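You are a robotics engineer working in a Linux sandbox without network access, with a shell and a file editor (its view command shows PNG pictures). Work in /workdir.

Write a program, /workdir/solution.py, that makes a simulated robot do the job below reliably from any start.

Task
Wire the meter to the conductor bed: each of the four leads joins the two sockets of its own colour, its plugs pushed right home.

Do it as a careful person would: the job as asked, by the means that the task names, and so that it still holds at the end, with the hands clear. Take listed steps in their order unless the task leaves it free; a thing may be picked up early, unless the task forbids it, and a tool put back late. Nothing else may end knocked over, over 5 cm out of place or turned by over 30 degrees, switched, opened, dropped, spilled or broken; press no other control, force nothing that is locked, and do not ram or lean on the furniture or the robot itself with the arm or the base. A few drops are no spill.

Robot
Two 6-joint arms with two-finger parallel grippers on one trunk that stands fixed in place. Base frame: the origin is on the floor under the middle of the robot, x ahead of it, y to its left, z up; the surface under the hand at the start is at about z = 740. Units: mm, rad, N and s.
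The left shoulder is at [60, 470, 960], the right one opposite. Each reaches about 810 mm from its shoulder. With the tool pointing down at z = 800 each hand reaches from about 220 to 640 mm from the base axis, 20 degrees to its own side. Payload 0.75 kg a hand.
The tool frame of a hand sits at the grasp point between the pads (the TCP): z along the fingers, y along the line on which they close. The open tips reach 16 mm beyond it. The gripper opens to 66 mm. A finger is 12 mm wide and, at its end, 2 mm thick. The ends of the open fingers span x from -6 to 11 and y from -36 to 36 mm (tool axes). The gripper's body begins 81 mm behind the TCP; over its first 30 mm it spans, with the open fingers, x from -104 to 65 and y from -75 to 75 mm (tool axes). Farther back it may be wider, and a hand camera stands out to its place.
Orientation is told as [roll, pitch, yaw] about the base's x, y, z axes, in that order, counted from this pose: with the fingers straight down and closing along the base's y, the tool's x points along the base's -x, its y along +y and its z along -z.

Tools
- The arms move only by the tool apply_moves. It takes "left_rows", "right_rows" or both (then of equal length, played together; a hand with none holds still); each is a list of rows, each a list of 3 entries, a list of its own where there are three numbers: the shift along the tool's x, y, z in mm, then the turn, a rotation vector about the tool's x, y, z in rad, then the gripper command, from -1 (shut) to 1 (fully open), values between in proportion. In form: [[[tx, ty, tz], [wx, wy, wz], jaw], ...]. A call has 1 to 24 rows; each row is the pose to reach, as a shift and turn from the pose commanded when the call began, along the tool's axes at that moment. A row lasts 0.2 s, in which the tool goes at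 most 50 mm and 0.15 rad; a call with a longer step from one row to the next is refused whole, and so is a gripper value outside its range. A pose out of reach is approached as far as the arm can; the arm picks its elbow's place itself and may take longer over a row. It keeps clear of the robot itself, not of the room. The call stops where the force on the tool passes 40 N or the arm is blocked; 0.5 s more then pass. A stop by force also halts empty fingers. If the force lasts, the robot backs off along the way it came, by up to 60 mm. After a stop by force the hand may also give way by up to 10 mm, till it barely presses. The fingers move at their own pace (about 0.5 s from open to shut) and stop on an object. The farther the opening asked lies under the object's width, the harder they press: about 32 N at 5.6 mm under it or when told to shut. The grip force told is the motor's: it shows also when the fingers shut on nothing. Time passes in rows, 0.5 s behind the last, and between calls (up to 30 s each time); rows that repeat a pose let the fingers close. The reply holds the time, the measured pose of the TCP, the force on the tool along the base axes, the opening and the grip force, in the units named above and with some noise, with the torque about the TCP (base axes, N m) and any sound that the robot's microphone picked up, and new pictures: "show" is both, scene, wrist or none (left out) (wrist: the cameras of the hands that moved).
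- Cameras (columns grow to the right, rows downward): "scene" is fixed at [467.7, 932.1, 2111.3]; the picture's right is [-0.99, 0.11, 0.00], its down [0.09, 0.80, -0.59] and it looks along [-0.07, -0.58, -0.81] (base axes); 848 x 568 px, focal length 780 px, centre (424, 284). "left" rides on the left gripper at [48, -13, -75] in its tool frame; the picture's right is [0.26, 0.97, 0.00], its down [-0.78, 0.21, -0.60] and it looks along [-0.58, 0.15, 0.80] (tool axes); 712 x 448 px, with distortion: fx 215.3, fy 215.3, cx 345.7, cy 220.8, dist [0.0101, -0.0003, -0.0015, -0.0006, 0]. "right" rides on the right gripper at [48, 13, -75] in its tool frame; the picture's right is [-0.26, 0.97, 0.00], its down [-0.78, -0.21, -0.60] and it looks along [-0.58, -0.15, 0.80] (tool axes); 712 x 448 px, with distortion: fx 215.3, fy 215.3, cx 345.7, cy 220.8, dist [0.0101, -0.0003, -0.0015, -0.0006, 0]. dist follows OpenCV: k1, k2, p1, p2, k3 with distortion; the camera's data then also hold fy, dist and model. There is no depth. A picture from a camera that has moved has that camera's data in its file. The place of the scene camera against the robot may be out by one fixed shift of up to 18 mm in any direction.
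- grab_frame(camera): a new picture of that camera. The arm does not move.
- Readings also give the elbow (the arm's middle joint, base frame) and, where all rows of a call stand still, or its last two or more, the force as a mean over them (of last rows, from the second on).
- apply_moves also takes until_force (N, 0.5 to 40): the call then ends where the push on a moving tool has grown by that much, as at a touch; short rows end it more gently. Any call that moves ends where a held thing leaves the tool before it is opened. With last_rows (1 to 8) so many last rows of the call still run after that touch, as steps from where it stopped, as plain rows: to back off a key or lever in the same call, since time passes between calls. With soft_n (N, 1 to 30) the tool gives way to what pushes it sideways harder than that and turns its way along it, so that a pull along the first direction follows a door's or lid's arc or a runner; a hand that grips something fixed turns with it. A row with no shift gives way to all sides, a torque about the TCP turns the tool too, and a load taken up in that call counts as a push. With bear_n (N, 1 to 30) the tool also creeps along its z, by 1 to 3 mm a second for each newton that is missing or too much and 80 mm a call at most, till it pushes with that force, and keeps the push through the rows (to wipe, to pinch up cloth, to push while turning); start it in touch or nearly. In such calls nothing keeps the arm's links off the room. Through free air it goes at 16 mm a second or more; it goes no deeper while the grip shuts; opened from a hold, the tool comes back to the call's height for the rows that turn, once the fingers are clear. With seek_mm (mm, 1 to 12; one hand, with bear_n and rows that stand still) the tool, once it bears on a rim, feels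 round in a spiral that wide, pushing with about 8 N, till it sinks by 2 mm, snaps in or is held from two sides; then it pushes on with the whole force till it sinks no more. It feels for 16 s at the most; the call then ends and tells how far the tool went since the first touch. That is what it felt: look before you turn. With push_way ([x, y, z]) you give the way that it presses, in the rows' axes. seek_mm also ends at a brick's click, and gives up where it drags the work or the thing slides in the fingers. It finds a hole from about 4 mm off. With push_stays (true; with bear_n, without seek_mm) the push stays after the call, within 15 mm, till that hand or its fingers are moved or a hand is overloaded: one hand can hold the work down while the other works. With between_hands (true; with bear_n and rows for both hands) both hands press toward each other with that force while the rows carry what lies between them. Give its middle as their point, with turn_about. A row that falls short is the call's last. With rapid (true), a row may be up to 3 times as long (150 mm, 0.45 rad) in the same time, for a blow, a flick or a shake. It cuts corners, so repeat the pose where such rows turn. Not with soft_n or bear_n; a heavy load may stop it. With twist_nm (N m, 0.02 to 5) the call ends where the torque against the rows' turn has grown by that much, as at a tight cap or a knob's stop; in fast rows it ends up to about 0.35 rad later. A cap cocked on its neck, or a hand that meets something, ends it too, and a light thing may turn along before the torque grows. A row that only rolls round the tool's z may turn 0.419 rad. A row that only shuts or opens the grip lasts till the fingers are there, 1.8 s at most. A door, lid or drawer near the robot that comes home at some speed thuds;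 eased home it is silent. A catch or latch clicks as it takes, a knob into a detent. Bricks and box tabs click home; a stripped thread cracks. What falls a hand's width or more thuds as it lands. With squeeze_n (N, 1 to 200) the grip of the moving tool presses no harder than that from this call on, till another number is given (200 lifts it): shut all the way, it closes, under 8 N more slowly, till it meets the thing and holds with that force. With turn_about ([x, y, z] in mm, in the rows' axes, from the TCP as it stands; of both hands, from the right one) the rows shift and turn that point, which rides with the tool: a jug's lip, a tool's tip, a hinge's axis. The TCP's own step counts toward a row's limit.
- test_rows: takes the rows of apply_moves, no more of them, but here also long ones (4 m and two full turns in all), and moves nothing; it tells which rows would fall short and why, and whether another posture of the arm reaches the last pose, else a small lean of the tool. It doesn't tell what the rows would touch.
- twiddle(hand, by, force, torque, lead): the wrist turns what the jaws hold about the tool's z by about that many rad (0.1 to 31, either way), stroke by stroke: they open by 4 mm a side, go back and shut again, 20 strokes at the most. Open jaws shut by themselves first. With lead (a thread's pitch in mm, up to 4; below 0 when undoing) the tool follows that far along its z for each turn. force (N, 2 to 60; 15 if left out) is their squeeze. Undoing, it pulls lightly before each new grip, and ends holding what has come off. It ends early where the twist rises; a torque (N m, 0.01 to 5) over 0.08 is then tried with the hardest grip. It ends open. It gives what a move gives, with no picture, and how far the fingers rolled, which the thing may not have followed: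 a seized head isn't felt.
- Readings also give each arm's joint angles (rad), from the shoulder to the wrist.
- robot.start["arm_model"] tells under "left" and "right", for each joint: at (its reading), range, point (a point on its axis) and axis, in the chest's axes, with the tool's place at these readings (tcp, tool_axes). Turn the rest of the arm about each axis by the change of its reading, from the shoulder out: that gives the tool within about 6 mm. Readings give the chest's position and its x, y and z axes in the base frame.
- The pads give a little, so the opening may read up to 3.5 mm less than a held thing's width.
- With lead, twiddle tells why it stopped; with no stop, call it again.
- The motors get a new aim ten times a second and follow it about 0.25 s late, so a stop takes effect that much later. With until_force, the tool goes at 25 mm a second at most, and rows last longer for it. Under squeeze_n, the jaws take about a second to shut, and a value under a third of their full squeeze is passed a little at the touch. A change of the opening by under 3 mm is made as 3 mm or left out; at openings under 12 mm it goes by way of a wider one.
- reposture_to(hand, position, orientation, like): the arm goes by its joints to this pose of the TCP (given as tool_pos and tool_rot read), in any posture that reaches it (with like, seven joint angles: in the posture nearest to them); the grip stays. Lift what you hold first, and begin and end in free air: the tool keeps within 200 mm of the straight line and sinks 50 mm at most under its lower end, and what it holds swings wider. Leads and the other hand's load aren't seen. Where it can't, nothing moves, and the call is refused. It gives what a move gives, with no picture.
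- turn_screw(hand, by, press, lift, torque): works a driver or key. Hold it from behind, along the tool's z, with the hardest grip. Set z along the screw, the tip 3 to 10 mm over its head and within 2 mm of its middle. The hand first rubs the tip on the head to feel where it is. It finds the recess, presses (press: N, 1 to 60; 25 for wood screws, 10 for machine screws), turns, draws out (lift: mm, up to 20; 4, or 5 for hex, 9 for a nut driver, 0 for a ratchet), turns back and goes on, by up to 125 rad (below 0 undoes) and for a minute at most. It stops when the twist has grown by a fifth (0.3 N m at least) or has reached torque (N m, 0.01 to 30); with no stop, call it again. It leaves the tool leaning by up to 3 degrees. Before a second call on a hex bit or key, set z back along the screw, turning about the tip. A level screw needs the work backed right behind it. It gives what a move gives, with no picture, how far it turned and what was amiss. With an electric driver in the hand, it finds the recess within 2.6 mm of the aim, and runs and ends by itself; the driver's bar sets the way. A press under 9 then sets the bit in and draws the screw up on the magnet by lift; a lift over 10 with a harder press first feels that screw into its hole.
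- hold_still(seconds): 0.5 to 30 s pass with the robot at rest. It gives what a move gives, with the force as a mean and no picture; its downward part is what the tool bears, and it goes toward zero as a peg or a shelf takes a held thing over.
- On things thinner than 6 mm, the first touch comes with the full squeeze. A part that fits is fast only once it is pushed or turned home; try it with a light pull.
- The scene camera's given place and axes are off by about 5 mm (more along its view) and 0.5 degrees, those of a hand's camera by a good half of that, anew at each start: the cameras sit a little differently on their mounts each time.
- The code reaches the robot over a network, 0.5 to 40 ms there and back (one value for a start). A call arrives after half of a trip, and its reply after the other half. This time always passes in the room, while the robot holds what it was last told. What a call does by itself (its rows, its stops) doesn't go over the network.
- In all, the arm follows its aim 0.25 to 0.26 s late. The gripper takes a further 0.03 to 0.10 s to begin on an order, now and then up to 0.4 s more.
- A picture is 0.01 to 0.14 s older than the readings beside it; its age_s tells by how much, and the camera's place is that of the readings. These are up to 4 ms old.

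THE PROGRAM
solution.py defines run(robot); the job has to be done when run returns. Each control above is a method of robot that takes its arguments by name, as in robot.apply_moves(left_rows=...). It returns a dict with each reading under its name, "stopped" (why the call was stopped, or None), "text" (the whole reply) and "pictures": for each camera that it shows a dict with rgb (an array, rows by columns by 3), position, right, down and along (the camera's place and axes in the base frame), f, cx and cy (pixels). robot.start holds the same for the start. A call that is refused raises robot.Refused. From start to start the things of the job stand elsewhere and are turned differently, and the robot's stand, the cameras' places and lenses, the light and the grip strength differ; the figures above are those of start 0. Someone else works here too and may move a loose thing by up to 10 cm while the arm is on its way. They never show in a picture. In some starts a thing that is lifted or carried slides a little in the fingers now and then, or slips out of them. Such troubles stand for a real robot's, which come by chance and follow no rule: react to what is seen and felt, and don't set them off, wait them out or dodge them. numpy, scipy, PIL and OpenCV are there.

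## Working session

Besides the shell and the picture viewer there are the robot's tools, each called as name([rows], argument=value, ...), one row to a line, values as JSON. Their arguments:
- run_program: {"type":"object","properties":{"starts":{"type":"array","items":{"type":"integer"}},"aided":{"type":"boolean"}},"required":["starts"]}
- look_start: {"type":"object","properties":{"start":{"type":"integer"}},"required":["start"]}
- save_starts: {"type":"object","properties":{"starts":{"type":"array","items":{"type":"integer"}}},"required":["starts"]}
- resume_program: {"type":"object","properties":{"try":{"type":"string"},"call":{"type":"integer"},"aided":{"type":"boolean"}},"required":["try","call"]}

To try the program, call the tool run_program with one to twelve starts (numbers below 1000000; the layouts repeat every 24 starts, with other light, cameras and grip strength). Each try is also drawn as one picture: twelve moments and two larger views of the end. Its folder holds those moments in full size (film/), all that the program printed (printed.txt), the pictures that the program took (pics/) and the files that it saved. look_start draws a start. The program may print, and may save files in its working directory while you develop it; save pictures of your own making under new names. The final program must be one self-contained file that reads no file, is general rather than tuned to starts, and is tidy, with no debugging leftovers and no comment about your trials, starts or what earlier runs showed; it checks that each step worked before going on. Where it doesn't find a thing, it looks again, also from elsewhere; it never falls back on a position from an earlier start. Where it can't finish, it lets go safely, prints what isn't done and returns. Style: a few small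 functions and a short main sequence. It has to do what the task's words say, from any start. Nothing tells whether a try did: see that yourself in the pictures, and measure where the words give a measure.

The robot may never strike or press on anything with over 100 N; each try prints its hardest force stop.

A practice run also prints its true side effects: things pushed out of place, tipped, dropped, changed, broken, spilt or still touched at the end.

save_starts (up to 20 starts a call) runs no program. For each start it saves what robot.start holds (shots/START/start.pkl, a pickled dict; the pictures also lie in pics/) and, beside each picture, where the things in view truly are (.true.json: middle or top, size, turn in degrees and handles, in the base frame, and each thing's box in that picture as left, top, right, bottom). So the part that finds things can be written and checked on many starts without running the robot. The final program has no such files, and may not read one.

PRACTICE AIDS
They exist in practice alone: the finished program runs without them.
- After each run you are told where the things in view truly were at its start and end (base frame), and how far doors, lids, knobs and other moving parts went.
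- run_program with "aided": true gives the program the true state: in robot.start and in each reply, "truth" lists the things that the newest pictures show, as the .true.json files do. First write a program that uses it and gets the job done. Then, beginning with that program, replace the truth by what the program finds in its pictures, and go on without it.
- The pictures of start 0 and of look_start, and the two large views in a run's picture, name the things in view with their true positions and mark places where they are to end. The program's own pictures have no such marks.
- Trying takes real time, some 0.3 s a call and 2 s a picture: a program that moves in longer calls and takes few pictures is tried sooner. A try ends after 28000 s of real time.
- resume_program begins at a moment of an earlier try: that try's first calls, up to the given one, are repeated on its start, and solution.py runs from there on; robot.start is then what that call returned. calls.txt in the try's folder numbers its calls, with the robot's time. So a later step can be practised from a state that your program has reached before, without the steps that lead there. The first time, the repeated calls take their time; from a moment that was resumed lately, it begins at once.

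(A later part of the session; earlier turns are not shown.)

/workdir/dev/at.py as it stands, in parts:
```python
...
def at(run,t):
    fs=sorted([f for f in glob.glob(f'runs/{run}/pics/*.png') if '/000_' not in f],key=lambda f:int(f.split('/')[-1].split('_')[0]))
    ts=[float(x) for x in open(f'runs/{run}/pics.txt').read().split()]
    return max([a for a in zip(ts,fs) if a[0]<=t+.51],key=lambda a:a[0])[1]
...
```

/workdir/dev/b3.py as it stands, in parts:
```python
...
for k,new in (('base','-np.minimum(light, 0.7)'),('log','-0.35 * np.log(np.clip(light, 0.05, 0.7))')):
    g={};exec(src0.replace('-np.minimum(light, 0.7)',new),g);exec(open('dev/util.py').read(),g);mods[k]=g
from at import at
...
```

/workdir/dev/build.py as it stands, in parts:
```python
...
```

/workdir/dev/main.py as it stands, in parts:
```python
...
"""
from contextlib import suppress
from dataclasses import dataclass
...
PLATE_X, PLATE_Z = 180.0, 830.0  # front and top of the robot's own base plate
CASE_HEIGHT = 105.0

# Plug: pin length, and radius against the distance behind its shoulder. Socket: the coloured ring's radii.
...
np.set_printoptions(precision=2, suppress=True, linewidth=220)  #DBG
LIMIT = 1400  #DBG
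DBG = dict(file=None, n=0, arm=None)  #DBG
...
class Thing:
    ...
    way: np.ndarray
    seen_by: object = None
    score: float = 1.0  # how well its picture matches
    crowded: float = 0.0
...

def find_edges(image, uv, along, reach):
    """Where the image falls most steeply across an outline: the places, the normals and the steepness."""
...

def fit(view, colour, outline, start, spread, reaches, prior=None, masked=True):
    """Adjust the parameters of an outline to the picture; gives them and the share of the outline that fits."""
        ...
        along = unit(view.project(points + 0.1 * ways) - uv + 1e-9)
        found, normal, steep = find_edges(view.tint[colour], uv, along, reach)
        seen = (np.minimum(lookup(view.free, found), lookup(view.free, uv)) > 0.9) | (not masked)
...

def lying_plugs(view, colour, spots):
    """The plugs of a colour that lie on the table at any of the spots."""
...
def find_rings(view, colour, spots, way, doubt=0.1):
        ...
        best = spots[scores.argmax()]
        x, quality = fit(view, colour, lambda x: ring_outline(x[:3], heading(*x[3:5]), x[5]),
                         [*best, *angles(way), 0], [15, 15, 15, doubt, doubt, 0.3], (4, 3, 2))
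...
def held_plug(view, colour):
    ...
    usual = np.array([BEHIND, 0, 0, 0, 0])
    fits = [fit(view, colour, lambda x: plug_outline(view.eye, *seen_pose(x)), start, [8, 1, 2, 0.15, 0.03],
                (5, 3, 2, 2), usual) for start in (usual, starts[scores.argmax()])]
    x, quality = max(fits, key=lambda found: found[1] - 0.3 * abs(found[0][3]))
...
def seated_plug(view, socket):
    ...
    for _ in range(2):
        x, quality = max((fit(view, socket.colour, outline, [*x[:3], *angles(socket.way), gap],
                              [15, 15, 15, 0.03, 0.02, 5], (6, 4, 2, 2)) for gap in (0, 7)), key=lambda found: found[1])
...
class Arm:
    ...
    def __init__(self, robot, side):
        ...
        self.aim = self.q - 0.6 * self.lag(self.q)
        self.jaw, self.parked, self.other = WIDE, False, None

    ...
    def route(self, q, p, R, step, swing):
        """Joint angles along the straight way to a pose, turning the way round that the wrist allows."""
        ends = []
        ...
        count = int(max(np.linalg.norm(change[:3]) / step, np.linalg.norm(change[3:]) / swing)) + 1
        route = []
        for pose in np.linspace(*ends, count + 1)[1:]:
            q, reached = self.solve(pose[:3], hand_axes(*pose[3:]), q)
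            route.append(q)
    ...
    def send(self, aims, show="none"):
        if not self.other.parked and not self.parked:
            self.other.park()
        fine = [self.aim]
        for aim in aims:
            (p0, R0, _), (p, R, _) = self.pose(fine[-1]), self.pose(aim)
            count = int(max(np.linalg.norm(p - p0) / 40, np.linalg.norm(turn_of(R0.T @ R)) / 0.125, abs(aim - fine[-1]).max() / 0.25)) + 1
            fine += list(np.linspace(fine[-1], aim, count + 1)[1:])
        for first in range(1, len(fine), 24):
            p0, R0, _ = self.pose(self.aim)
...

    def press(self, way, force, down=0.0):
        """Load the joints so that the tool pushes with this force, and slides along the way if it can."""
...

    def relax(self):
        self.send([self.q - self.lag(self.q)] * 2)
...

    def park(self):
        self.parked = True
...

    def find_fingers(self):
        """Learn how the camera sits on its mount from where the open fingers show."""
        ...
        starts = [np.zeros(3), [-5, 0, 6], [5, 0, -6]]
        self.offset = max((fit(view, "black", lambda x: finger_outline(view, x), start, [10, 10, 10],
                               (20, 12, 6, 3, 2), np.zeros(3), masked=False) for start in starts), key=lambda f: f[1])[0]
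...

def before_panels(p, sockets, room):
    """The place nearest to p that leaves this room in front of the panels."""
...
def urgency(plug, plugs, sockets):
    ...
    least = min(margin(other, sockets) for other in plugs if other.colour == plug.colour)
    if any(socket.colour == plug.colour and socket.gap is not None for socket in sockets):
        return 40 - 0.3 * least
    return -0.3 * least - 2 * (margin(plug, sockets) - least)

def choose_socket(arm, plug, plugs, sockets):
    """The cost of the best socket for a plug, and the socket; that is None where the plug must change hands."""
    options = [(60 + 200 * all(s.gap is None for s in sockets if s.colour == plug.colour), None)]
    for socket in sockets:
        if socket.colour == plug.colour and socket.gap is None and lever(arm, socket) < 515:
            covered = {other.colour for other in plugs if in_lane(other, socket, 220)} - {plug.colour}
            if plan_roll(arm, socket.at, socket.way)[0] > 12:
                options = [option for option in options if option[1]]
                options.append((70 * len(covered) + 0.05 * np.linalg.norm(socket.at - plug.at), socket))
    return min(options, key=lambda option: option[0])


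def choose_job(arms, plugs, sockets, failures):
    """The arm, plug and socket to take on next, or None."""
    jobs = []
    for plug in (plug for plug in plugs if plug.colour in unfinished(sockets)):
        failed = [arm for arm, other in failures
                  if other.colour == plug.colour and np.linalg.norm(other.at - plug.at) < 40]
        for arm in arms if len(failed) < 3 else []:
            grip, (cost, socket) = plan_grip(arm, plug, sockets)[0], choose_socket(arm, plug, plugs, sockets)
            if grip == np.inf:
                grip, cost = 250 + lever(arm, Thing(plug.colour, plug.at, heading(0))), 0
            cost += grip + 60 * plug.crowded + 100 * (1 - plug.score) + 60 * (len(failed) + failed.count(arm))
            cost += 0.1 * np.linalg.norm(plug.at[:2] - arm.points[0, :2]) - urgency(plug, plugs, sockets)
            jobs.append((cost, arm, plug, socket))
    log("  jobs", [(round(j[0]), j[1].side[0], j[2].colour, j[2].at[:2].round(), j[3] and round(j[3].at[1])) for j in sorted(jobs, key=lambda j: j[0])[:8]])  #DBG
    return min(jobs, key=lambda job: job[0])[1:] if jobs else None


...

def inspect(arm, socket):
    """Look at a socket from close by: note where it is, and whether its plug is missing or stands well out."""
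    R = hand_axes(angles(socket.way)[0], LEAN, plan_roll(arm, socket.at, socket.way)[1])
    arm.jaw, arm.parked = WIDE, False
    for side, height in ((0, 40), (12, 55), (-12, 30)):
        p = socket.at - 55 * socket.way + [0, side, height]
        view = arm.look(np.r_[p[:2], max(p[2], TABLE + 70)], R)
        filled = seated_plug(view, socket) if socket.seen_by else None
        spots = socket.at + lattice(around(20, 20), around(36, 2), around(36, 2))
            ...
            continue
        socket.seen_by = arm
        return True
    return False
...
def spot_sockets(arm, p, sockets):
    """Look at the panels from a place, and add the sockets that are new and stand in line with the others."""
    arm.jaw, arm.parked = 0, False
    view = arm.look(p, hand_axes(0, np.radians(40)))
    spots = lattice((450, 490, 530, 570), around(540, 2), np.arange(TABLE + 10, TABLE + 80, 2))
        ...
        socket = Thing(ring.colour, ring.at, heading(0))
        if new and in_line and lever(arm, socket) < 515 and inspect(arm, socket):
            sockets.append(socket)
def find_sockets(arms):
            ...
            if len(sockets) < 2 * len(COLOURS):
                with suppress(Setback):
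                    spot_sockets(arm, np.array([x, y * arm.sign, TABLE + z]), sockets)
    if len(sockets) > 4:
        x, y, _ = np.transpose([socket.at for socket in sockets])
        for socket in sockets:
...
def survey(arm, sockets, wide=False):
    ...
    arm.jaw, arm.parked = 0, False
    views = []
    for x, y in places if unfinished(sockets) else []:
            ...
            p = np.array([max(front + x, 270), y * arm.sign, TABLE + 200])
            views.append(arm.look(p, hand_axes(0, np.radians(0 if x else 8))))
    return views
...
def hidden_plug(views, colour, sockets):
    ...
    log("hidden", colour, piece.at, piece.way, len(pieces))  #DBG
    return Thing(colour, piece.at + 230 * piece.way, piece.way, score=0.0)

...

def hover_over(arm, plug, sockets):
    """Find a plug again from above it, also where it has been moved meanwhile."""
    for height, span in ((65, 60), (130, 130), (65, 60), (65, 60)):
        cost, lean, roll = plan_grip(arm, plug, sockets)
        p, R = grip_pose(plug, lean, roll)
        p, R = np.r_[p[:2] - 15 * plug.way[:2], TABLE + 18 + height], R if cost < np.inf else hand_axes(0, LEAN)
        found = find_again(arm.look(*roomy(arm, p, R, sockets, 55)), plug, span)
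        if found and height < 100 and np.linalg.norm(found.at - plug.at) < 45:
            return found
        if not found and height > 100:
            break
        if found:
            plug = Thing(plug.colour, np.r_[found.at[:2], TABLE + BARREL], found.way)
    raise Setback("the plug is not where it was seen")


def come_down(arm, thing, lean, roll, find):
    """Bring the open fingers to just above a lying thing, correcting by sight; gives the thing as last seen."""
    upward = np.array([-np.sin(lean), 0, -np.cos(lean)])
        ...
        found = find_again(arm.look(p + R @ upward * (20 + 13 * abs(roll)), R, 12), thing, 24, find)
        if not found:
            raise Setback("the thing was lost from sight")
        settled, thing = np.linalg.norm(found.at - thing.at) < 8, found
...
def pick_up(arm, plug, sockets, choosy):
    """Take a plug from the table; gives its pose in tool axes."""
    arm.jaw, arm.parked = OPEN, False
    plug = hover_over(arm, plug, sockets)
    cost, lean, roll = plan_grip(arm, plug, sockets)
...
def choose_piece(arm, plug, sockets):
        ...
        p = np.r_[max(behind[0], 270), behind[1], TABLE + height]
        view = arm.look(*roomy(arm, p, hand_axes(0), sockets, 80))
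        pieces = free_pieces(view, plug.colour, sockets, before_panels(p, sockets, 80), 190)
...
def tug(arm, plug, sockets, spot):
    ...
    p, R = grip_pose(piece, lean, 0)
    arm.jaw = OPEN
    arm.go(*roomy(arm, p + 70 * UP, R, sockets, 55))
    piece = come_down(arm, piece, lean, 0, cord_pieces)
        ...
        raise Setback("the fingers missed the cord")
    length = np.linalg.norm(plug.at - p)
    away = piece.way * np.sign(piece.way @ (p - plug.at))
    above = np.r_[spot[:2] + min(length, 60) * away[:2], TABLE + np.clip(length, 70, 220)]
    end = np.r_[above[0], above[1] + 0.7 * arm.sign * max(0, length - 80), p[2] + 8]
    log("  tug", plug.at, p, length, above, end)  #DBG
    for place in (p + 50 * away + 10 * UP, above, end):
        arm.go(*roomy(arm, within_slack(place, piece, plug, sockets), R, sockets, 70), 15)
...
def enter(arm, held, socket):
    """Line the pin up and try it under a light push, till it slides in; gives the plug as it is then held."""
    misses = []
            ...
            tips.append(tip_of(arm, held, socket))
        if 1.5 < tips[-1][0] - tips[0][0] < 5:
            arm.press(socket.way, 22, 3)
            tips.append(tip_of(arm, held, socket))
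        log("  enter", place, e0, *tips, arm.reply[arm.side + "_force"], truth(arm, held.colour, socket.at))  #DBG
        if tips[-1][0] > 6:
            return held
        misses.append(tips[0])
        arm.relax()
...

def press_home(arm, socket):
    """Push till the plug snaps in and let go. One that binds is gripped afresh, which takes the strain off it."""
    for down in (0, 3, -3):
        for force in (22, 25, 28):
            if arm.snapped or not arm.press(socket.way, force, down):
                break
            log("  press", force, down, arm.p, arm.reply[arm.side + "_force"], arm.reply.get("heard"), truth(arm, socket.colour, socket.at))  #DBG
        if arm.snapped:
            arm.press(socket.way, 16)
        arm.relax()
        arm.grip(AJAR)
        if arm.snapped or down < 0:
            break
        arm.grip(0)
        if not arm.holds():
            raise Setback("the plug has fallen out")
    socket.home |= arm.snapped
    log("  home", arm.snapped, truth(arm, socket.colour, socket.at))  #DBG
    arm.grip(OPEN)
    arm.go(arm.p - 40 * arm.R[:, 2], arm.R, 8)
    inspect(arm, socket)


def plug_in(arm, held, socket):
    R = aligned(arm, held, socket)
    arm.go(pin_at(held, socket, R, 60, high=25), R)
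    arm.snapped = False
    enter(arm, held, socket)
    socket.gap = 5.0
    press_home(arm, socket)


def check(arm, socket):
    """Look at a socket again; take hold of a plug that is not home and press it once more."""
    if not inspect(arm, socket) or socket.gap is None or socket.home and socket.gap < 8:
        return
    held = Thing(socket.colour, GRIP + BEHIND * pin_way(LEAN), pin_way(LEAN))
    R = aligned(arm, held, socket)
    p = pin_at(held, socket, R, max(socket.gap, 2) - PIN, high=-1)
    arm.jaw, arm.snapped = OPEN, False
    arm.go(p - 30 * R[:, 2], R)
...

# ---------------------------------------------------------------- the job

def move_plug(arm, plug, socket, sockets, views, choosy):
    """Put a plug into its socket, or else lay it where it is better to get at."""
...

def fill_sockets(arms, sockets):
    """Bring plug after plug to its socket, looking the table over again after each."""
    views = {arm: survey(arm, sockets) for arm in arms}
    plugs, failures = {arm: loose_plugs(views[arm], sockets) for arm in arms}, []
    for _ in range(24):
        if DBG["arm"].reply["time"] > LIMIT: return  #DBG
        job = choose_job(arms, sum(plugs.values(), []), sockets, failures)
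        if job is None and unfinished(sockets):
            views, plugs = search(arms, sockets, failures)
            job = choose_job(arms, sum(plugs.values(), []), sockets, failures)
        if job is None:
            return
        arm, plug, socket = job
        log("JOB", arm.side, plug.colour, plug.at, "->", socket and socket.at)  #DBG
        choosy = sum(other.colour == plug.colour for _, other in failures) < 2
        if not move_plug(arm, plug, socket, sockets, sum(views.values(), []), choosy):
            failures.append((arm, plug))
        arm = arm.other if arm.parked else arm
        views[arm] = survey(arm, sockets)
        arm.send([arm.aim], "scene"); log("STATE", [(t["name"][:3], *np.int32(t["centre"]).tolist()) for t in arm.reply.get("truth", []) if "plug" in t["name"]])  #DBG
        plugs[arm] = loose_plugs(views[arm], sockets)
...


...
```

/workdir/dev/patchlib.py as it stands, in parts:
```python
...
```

View /workdir/view/a.png

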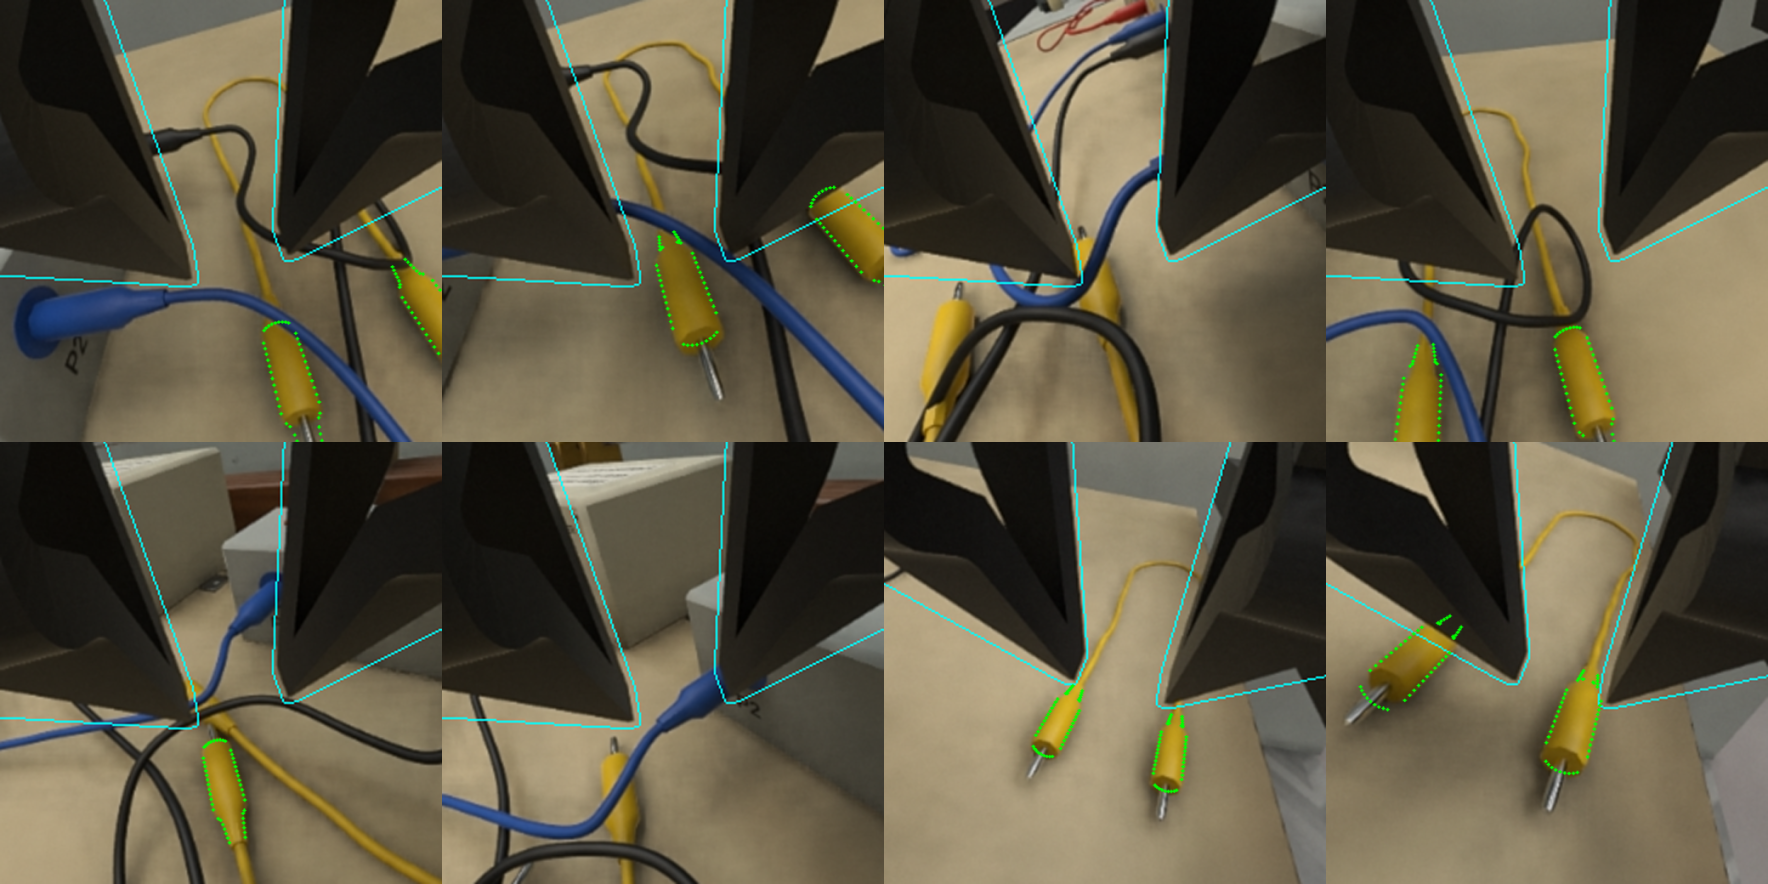

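```bash
cd /workdir && cat > dev/patch5.py <<'E'
exec(open('dev/patchlib.py').read())
rep('def fit(view, colour, outline, start, spread, reaches, prior=None, masked=True):','def fit(view, image, outline, start, spread, reaches, prior=None, masked=True):')
rep('find_edges(view.tint[colour], uv, along, reach)','find_edges(image, uv, along, reach)')
rep('''x, quality = fit(view, colour, lambda x: ring_outline''','''x, quality = fit(view, view.tint[colour], lambda x: ring_outline''')
rep('''    fits = [fit(view, colour, lambda x: plug_outline(view.eye, *seen_pose(x)), start, [8, 1, 2, 0.15, 0.03],
                (5, 3, 2, 2), usual) for start in (usual, starts[scores.argmax()])]''',
'''    fits = [fit(view, view.tint[colour], lambda x: plug_outline(view.eye, *seen_pose(x)), start,
                [8, 1, 2, 0.15, 0.03], (5, 3, 2, 2), usual) for start in (usual, starts[scores.argmax()])]''')
rep('fit(view, socket.colour, outline,','fit(view, view.tint[socket.colour], outline,')
rep('fit(view, "black", lambda','fit(view, view.tint["black"], lambda')
func('lying_plugs','''def fit_lying(view, colour, middle, way):
    """Fit a plug whose barrel lies about here; gives it with a merit that also counts a cord at the right end."""
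    tint = -0.35 * np.log(0.02 - view.tint[colour]) if colour == "black" else view.tint[colour]  # out of its shadow
    x, quality = fit(view, tint, lambda x: plug_outline(view.eye, x[:3], heading(*x[3:])),
                     [*middle + 15 * way, *angles(way)], [15, 15, 15, 0.5, 0.05], (6, 4, 2, 2))
    plug = Thing(colour, x[:3], heading(*x[3:]), score=quality)
    ends = [plug.at + np.outer(np.arange(*span), plug.way) for span in ((-54, -34, 3), (5, 28, 3))]
    return quality + 0.4 * view.match(colour, *ends), plug


def lying_plugs(view, colour, spots):
    """The plugs of a colour that lie on the table at any of the spots."""
    spots = spots[view.shows(colour, spots[:, None] + lattice((-2.5, 2.5), (-2.5, 2.5), [0])).mean(1) > 0.2]
    ways = [heading(yaw) for yaw in np.arange(0, 2 * np.pi, np.pi / 16)]
    scores = np.array([plug_match(view, colour, spots + 15 * way, way) for way in ways])
    rays, plugs = unit(spots - view.eye), []
    while len(spots) and scores.max() > 0.65:
        w, k = np.unravel_index(scores.argmax(), scores.shape)
        offsets, distance = spots - spots[k], np.linalg.norm(spots[k] - view.eye)
        same = (abs(offsets @ ways[w]) < 25) & (abs(offsets @ np.cross(UP, ways[w])) < 8)
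        fits = []
        for nearer in (0, 18, -15) if distance < 200 else [0]:
            if all(merit < 1.05 for merit, _ in fits):
                fits += [fit_lying(view, colour, spots[j] - nearer * rays[j], ways[i])
                         for i, j in ((w, k), (w - 16, np.argmax(same * scores[w - 16])))]
        merit, plug = max(fits, key=lambda found: found[0])
        if merit > 0.7 and plug.score > 0.5 and abs(plug.at[2] - spots[k, 2]) < 8 + 0.12 * distance:
            plug.dbg = np.array([plug.score, scores.max(), crowding(view, plug), merit])  #DBG
            plug.score, plug.crowded = min(merit / 1.3, scores.max()), crowding(view, plug)
            plugs.append(plug)
            axis = plug.at - np.outer(np.arange(0, 50, 4), plug.way) - view.eye
            same |= (np.linalg.norm(np.cross(rays[:, None], axis), axis=2) < 7).any(1) & (merit > 0.9)
        scores[:, same] = 0
    return plugs
''')
open('dev/main.py','w').write(s)
E
python3 dev/patch5.py; sed -i "s/fit(v,'black',/fit(v,v.tint['black'],/" dev/util.py
cat > dev/b4.py <<'E'
# survey benchmark: first surveys of each run; usage b4.py source
import sys,glob
exec(open(sys.argv[1]).read()); exec(open('dev/util.py').read())
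stat={'ok':[],'rev':[],'false':[]};miss=0;n=0
spots=lattice(np.arange(PLATE_X,580,2),around(560,2),[TABLE+BARREL])
for d in sorted(glob.glob('runs/02[34]_*')):
    off={};L=open(d+'/log.txt').read().splitlines()
    for l in L:
        w=l.replace('[',' ').replace(']',' ').split()
        if w[1] in('left','right'): off[w[1]]=np.array(w[2:5],float)
    t1=float(next(l for l in L if ' JOB' in l).split()[0])
    fs=sorted([f for f in glob.glob(d+'/pics/*.png') if '/000_' not in f],key=lambda f:int(f.split('/')[-1].split('_')[0]))
    ts=[float(x) for x in open(d+'/pics.txt').read().split()]
    fs=[f for f,t in zip(fs,ts) if t<=t1+.5][-4:]
    th=set()
    for l in open(d+'/truth.txt'):
        t,side,p,T=eval(l)
        if t>t1: break
        th|={(a,*c) for a,c,k in T if c[2]>=745}
    got=set()
    for f in fs:
        v=loadview(f,off['left' if 'left' in f else 'right'],0)
        for col in COLOURS:
            for p in lying_plugs(v,col,spots):
                ray=unit(p.at-v.eye);p.at=v.eye+ray*(TABLE+BARREL-v.eye[2])/ray[2]
                c=min([t for t in th if t[0]==col[:3]],key=lambda t:np.linalg.norm(np.array(t[1:])-p.at+8*p.way))
                if np.linalg.norm(np.array(c[1:])-p.at+8*p.way)>65: k='false'
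                else: k='ok' if (p.way[1]<0)==(col in('red','blue')) else 'rev'
                if k=='ok': got.add(c)
                stat[k].append(p.score)
                if k!='ok' and len(sys.argv)>2: print(k,f[5:],col,p.at.round(),p.dbg)
    miss+=len(th-got);n+=len(th)
print(sys.argv[1],n,'missed',miss,{k:(len(v),np.percentile(v or [0],[5,50,95]).round(2)) for k,v in stat.items()})
E
(python3 dev/b4.py dev/main_024.py & python3 dev/b4.py dev/main.py v; wait)
```

```text
dev/main_024.py 164 missed 5 {'ok': (334, array([0.76, 0.81, 0.99])), 'rev': (17, array([0.67, 0.81, 0.86])), 'false': (23, array([0.51, 0.66, 0.71]))}
false 023_start0/pics/025_right.png black [ 555. -367.  746.] [0.94 0.71 0.   0.9 ]
false 023_start11/pics/022_left.png black [ 566. -199.  746.] [0.79 0.72 0.   0.76]
false 023_start11/pics/022_left.png black [535. 301. 746.] [0.57 0.67 0.5  0.89]
false 023_start11/pics/022_left.png black [ 570. -258.  746.] [0.59 0.65 0.   0.73]
false 023_start11/pics/028_right.png black [542. 191. 746.] [0.53 0.67 0.5  0.89]
false 023_start3/pics/022_left.png black [ 574. -124.  746.] [0.85 0.67 0.   0.81]
false 023_start3/pics/028_right.png black [577. 186. 746.] [0.51 0.66 0.5  0.84]
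false 023_start7/pics/023_left.png black [438.  -8. 746.] [0.7  0.68 0.   0.85]
false 023_start7/pics/026_right.png black [ 534. -374.  746.] [0.91 0.65 0.03 0.94]
false 024_start10/pics/022_left.png black [535. 236. 746.] [0.57 0.69 0.48 0.91]
false 024_start10/pics/022_left.png black [ 545. -111.  746.] [0.83 0.65 0.03 0.78]
false 024_start13/pics/024_left.png black [433.  11. 746.] [0.59 0.67 0.   0.79]
false 024_start14/pics/030_left.png black [ 564. -181.  746.] [0.81 0.67 0.   0.76]
false 024_start15/pics/022_left.png black [568. -95. 746.] [0.89 0.65 0.   0.85]
false 024_start3/pics/022_left.png black [ 574. -124.  746.] [0.87 0.68 0.   0.84]
false 024_start3/pics/028_right.png black [ 494. -494.  746.] [0.71 0.68 0.   0.71]
false 024_start3/pics/028_right.png black [578. 186. 746.] [0.53 0.67 0.5  0.91]
false 024_start4/pics/024_left.png black [ 575. -215.  746.] [0.51 0.68 0.5  0.85]
false 024_start4/pics/026_right.png black [ 557. -437.  746.] [0.94 0.7  0.   0.89]
false 024_start5/pics/022_left.png black [ 549. -185.  746.] [0.83 0.68 0.   0.78]
false 024_start5/pics/026_right.png black [ 529. -416.  746.] [0.91 0.67 0.   0.94]
dev/main.py 164 missed 5 {'ok': (351, array([0.71, 0.91, 0.99])), 'rev': (0, array([0., 0., 0.])), 'false': (21, array([0.56, 0.65, 0.69]))}
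```

```bash
cd /workdir && cat > dev/patch6.py <<'E'
exec(open('dev/patchlib.py').read())
rep('    seen_by: object = None\n','')
rep('CASE_HEIGHT = 105.0\n','CASE_HEIGHT, LOOP_HEIGHT = 105.0, 130.0  # how high the meter and the loops of the cords may stand\n')
rep('        self.jaw, self.parked, self.other = WIDE, False, None','        self.jaw, self.busy, self.other = WIDE, False, None')
rep('''        """Joint angles along the straight way to a pose, turning the way round that the wrist allows."""''',
'''        """Joint angles on the way to a pose: turning the way round that the wrist allows, and hopping over cords."""''')
rep('''        route = []
        for pose in np.linspace(*ends, count + 1)[1:]:
''','''        poses, route = np.linspace(*ends, count + 1), []
        gone = np.linalg.norm(poses[:, :2] - ends[0][:2], axis=1)
        if gone[-1] > 80:
            hop = np.minimum(ends[0][2] + gone, ends[1][2] + gone[::-1])
            poses[:, 2] = np.maximum(poses[:, 2], np.minimum(hop, TABLE + LOOP_HEIGHT))
        for pose in poses[1:]:
''')
rep('''        if not self.other.parked and not self.parked:
            self.other.park()
        fine = [self.aim]
''','''        """Play joint aims as rows, with the other arm out of the way; tells whether they ran to their end."""
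        if self.other.busy:
            self.other.park()
        self.busy, fine = True, [self.aim]
''')
rep('''            count = int(max(np.linalg.norm(p - p0) / 40, np.linalg.norm(turn_of(R0.T @ R)) / 0.125, abs(aim - fine[-1]).max() / 0.25)) + 1
            fine += list(np.linspace(fine[-1], aim, count + 1)[1:])
''','''            size = max(np.linalg.norm(p - p0) / 40, 8 * np.linalg.norm(turn_of(R0.T @ R)), 4 * abs(aim - fine[-1]).max())
            fine += list(np.linspace(fine[-1], aim, int(size) + 2)[1:])
''')
a=s.index('    def press(self'); b=s.index('    def relax(self')
s=s[:a]+'''    def press(self, way, force, wiggle=0.0):
        """Load the joints so that the tool pushes with this force, wiggling in a figure of eight if asked."""
        J = self.pose(self.q)[2]
        rest = self.q - self.lag(self.q, np.clip(2000 * np.linalg.solve(J, np.r_[way, 0, 0, 0]), -1, 1))
        side, aims = np.cross(UP, way), []
        for phase in np.linspace(0, 2 * np.pi, 13 if wiggle else 1):
            load = force * way + wiggle * (0.5 * np.sin(2 * phase) * side - np.sin(phase) * UP)
            torque = load @ J[:3, 0]
            load -= side * (torque - np.clip(torque, -SWING, SWING)) / (side @ J[:3, 0])
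            aims.append(rest + GIVE * (load @ J[:3]))
        return self.send([*np.linspace(self.aim, aims[0], 4)[1:], *aims, aims[-1]])

'''+s[b:]
a=s.index('    def park(self'); b=s.index('    def find_fingers(self')
s=s[:a]+'''    def overlook(self, p, R):
        """A view from high up. The fingers shut to clear it, but only there, where no cord can be between them."""
        if self.jaw:
            self.go(p, R)
            self.jaw = 0
            self.send([self.aim] * 3, "wrist")
            return self.view()
        return self.look(p, R)

    def park(self):
        if self.p[2] < TABLE + LOOP_HEIGHT:
            self.go(np.r_[np.clip(self.p[0] - 20, 260, 440), self.p[1], TABLE + LOOP_HEIGHT + 10], self.R)
        self.go(np.array([320, 340 * self.sign, TABLE + 220]), hand_axes(0))
        self.busy = False

'''+s[b:]
func('choose_socket','''def choose_socket(arm, plug, plugs, sockets):
    """The cost of the best socket that an arm can push a plug into, and the socket or None."""
    others = [other for other in plugs if other.colour != plug.colour or np.linalg.norm(other.at - plug.at) > 35]
    options = [(np.inf, None)]
    for socket in sockets:
        if socket.colour == plug.colour and socket.gap is None and lever(arm, socket) < 515:
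            covered = {other.colour for other in others if in_lane(other, socket, 220)}
            cost = 70 * len(covered) - 35 * (plug.colour in covered) + 0.05 * np.linalg.norm(socket.at - plug.at)
            if plan_roll(arm, socket.at, socket.way)[0] > 12:
                options.append((cost, socket))
    return min(options, key=lambda option: option[0])


def plan_job(arm, plug, plugs, sockets):
    """The costs of an arm's grip on a plug and of what follows, and the socket: None if it must change hands."""
    grip, lean, roll = plan_grip(arm, plug, sockets)
    cost, socket = choose_socket(arm, plug, plugs, sockets)
    if grip == np.inf:
        return 100, 150 + lever(arm, Thing(plug.colour, plug.at, heading(0))), socket
    if socket is None:
        cost = 60 + 200 * (not started(plug, sockets)) + choose_socket(arm.other, plug, plugs, sockets)[0]
    return grip, min(cost, 30) if clearance(*grip_pose(plug, lean, roll), sockets) < 0 else cost, socket


def tried(plug, attempts):
    """The arms that have taken on a plug at this place in vain."""
    return [arm for arm, other in attempts if other.colour == plug.colour and np.linalg.norm(other.at - plug.at) < 40]
''')
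func('choose_job','''def choose_job(arms, plugs, sockets, attempts):
    """The arm, plug and socket to take on next, or None. A hard grip is not put off, as it gets no easier."""
    jobs = []
    for plug in (plug for plug in plugs if plug.colour in unfinished(sockets)):
        failed, options = tried(plug, attempts), []
        for arm in arms:
            grip, cost, socket = plan_job(arm, plug, plugs, sockets)
            cost += grip + 60 * failed.count(arm) + 0.1 * np.linalg.norm(plug.at[:2] - arm.points[0, :2])
            options.append((cost, grip, arm, socket))
        cost, grip, arm, socket = min(options, key=lambda option: option[0])
        cost += 60 * (plug.crowded + len(failed)) + 100 * (1 - plug.score) - urgency(plug, plugs, sockets)
        if len(failed) < 4 and cost < np.inf:
            jobs.append((cost - 0.75 * grip, arm, plug, socket))
    log("  jobs", [(round(j[0]), j[1].side[0], j[2].colour, j[2].at[:2].round(), j[3] and round(j[3].at[1])) for j in sorted(jobs, key=lambda j: j[0])[:8]])  #DBG
    return min(jobs, key=lambda job: job[0])[1:] if jobs else None
''')
rep('''    if any(socket.colour == plug.colour and socket.gap is not None for socket in sockets):
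        return 40''','''    if started(plug, sockets):
        return 40''')
rep('''def before_panels(''','''def started(plug, sockets):
    return any(socket.colour == plug.colour and socket.gap is not None for socket in sockets)


def before_panels(''')
rep('def inspect(arm, socket):','def inspect(arm, socket, empty=False):')
rep('    arm.jaw, arm.parked = WIDE, False\n','    arm.jaw = WIDE\n')
rep('filled = seated_plug(view, socket) if socket.seen_by else None','filled = None if empty else seated_plug(view, socket)')
rep('        socket.seen_by = arm\n','')
rep('''    arm.jaw, arm.parked = 0, False
    view = arm.look(p, hand_axes(0, np.radians(40)))''','''    view = arm.overlook(p, hand_axes(0, np.radians(40)))''')
rep('< 515 and inspect(arm, socket):','< 515 and inspect(arm, socket, empty=True):')
rep('''    arm.jaw, arm.parked = 0, False
    views = []''','    views = []')
rep('views.append(arm.look(p,','views.append(arm.overlook(p,')
rep('piece.at + 230 * piece.way','piece.at + 70 * piece.way')
func('hover_over','''def hover_over(arm, plug, sockets):
    """Find a plug again from above it, also where it has been moved meanwhile."""
    def look(height, span):
        cost, lean, roll = plan_grip(arm, plug, sockets)
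        p, R = grip_pose(plug, lean, roll)
        p, R = np.r_[p[:2] - 15 * plug.way[:2], TABLE + height], R if cost < np.inf else hand_axes(0, LEAN)
        return find_again(arm.look(*roomy(arm, p, R, sockets, 55)), plug, span)

    for _ in range(3):
        found = look(83, 60)
        if found and np.linalg.norm(found.at - plug.at) < 45 and found.way @ plug.way > 0.7:
            return found
        found = found or look(148, 130)
        if not found:
            raise Setback("the plug is not where it was seen")
        plug = Thing(plug.colour, np.r_[found.at[:2], TABLE + BARREL], found.way)
    raise Hemmed(plug)
''')
rep('''        if not found:
            raise Setback("the thing was lost from sight")''','''        if not found or found.way @ thing.way < 0.5:
            raise Setback("the thing was lost from sight")''')
rep('    arm.jaw, arm.parked = OPEN, False\n    plug = hover','    arm.jaw = OPEN\n    plug = hover')
rep('''    arm.jaw, arm.parked = 0, False
    for height in (170, 120, 220):''','''    for height in (170, 135, 220):''')
rep('view = arm.look(*roomy(arm, p, hand_axes(0), sockets, 80))','view = arm.overlook(*roomy(arm, p, hand_axes(0), sockets, 80))')
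rep('    length = np.linalg.norm(plug.at - p)\n','    length = np.linalg.norm(plug.at - p) + 160 * (plug.score == 0)\n')
rep('TABLE + np.clip(length, 70, 220)]','TABLE + np.clip(length, 90, 220)]')
rep('for place in (p + 50 * away + 10 * UP, above, end):','for place in (p + 20 * away + 65 * UP, above, end):')
rep('''        if 1.5 < tips[-1][0] - tips[0][0] < 5:
            arm.press(socket.way, 22, 3)''','''        if 1.5 < tips[-1][0] - tips[0][0] < 4:
            arm.press(socket.way, 18, 4)''')
rep('        if tips[-1][0] > 6:\n            return held\n','        if tips[-1][0] > min(9, tips[0][0] + 4):\n            return\n')
rep('try it under a light push, till it slides in; gives the plug as it is then held."""','try it under a light push, till it slides in."""')
func('press_home','''def press_home(arm, socket):
    """Push till the plug snaps in, let go and look at it."""
    for force in [22] if socket.home else (22, 25, 28):
        if arm.snapped or not arm.press(socket.way, force, 6):
            break
        log("  press", force, 0, arm.p, arm.reply[arm.side + "_force"], arm.reply.get("heard"), truth(arm, socket.colour, socket.at))  #DBG
    if arm.snapped:
        arm.press(socket.way, 16)
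    arm.relax()
    socket.home |= arm.snapped
    arm.grip(OPEN)
    log("  home", arm.snapped, truth(arm, socket.colour, socket.at))  #DBG
    arm.go(arm.p - 40 * arm.R[:, 2], arm.R, 8)
    if inspect(arm, socket) and socket.gap is not None:
        socket.home = socket.gap < (5 if socket.home else 2)


def press_again(arm, socket):
    """Take a fresh grip on a plug in its socket and press it; one that binds goes home without the old strain."""
    held = Thing(socket.colour, GRIP + BEHIND * pin_way(LEAN), pin_way(LEAN))
    R = aligned(arm, held, socket)
    p = pin_at(held, socket, R, max(socket.gap, 2) - PIN, high=-1)
    arm.jaw, arm.snapped = OPEN, False
    arm.go(p - 30 * R[:, 2], R)
    arm.go(p, R, 6)
    arm.grip(0)
    if not arm.holds():
        socket.home = False
        raise Setback("the fingers missed the plug")
    press_home(arm, socket)


def secure(arm, socket):
    for _ in range(3):
        if socket.gap is not None and not socket.home:
            press_again(arm, socket)
''')
rep('''    socket.gap = 5.0
    press_home(arm, socket)
''','''    socket.gap = 5.0
    press_home(arm, socket)
    secure(arm, socket)
''')
func('check','''def check(arm, socket):
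    """Look at a socket again and press its plug once more, since a dragged cord may have drawn it out a little."""
    inspect(arm, socket)
    if socket.gap is not None:
        socket.home &= socket.gap < 5
        press_again(arm, socket)
        secure(arm, socket)
''')
func('move_plug','''def move_plug(arm, plug, socket, sockets, spot, tries):
    """Put a plug into its socket, or else bring it where it is better to get at."""
    try:
        if plug.score == 0 or tries == 2:
            raise Hemmed(plug)
        held = pick_up(arm, plug, sockets, choosy=tries == 0)
    except Hemmed as hemmed:
        log("HEMMED")  #DBG
        if arm.p[2] < TABLE + 50:
            let_go(arm)
        plug = hemmed.args[0]
        tug(arm if arm.sign * (plug.at - 68 * plug.way)[1] > -25 else arm.other, plug, sockets, spot)
        return
    if socket and sits_well(arm, held):
        plug_in(arm, held, socket)
    else:
        log("  lay down", spot)  #DBG
        lay_down(arm, held, spot)
''')
func('fill_sockets','''def fill_sockets(arms, sockets):
    """Bring plug after plug to its socket, looking the table over again after each."""
    views = {arm: survey(arm, sockets) for arm in arms}
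    plugs, attempts = {arm: loose_plugs(views[arm], sockets) for arm in arms}, []
    for _ in range(24):
        if DBG["arm"].reply["time"] > LIMIT: return  #DBG
        job = choose_job(arms, sum(plugs.values(), []), sockets, attempts)
        if job is None and unfinished(sockets):
            views, plugs = search(arms, sockets, attempts)
            job = choose_job(arms, sum(plugs.values(), []), sockets, attempts)
        if job is None:
            return
        arm, plug, socket = job
        log("JOB", arm.side, plug.colour, plug.at, "->", socket and socket.at)  #DBG
        side = arm.sign * np.clip(arm.sign * plug.at[1], 70, 250)
        spot = clear_spot(sum(views.values(), []), sockets, plug.at, (side - 80, side + 80) if socket else (-30, 30))
        with recovery(arms, sockets, spot):
            move_plug(arm, plug, socket, sockets, spot, len(tried(plug, attempts)))
        if socket is None or socket.gap is None:
            attempts.append((arm, plug))
        arm = arm if arm.busy else arm.other
        views[arm] = survey(arm, sockets)
        arm.send([arm.aim], "scene"); log("STATE", [(t["name"][:3], *np.int32(t["centre"]).tolist()) for t in arm.reply.get("truth", []) if "plug" in t["name"]])  #DBG
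        plugs[arm] = loose_plugs(views[arm], sockets)
        plugs[arm.other] = [other for other in plugs[arm.other] if other.colour != plug.colour]
''')
func('check_sockets','''def check_sockets(arms, sockets):
    log("JOB", "check", "all", [0, 0], "->", None)  #DBG
    for socket in sorted(sockets, key=lambda socket: socket.at[1]):
        with recovery(arms, sockets, np.array([350, 0, TABLE])):
            check(handiest(arms, socket), socket)
''')
rep('''# ---------------------------------------------------------------- the job
''','''@contextmanager
def recovery(arms, sockets, spot):
    try:
        yield
    except Setback:
        log("SETBACK", __import__("sys").exc_info()[1])  #DBG
        recover(max(arms, key=lambda arm: arm.busy), sockets, spot)


# ---------------------------------------------------------------- the job
''')
rep('from contextlib import suppress','from contextlib import contextmanager, suppress')
s=s.replace('sockets, failures)','sockets, attempts)')
rep('''    sockets = find_sockets(arms)
    for _ in range(3):''','''    with suppress(Setback):
        right.park()
    sockets = find_sockets(arms)
    for _ in range(4):''')
rep('LIMIT = 1400','LIMIT = 1500')
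open('dev/main.py','w').write(s)
E
python3 dev/patch6.py && grep -n "parked\|seen_by\|failures" dev/main.py; python3 -m pyflakes dev/main.py 2>/dev/null; python3 dev/build.py; python3 -c "import solution"; cp dev/main.py dev/main_025.py
```

```text
(no output)
```

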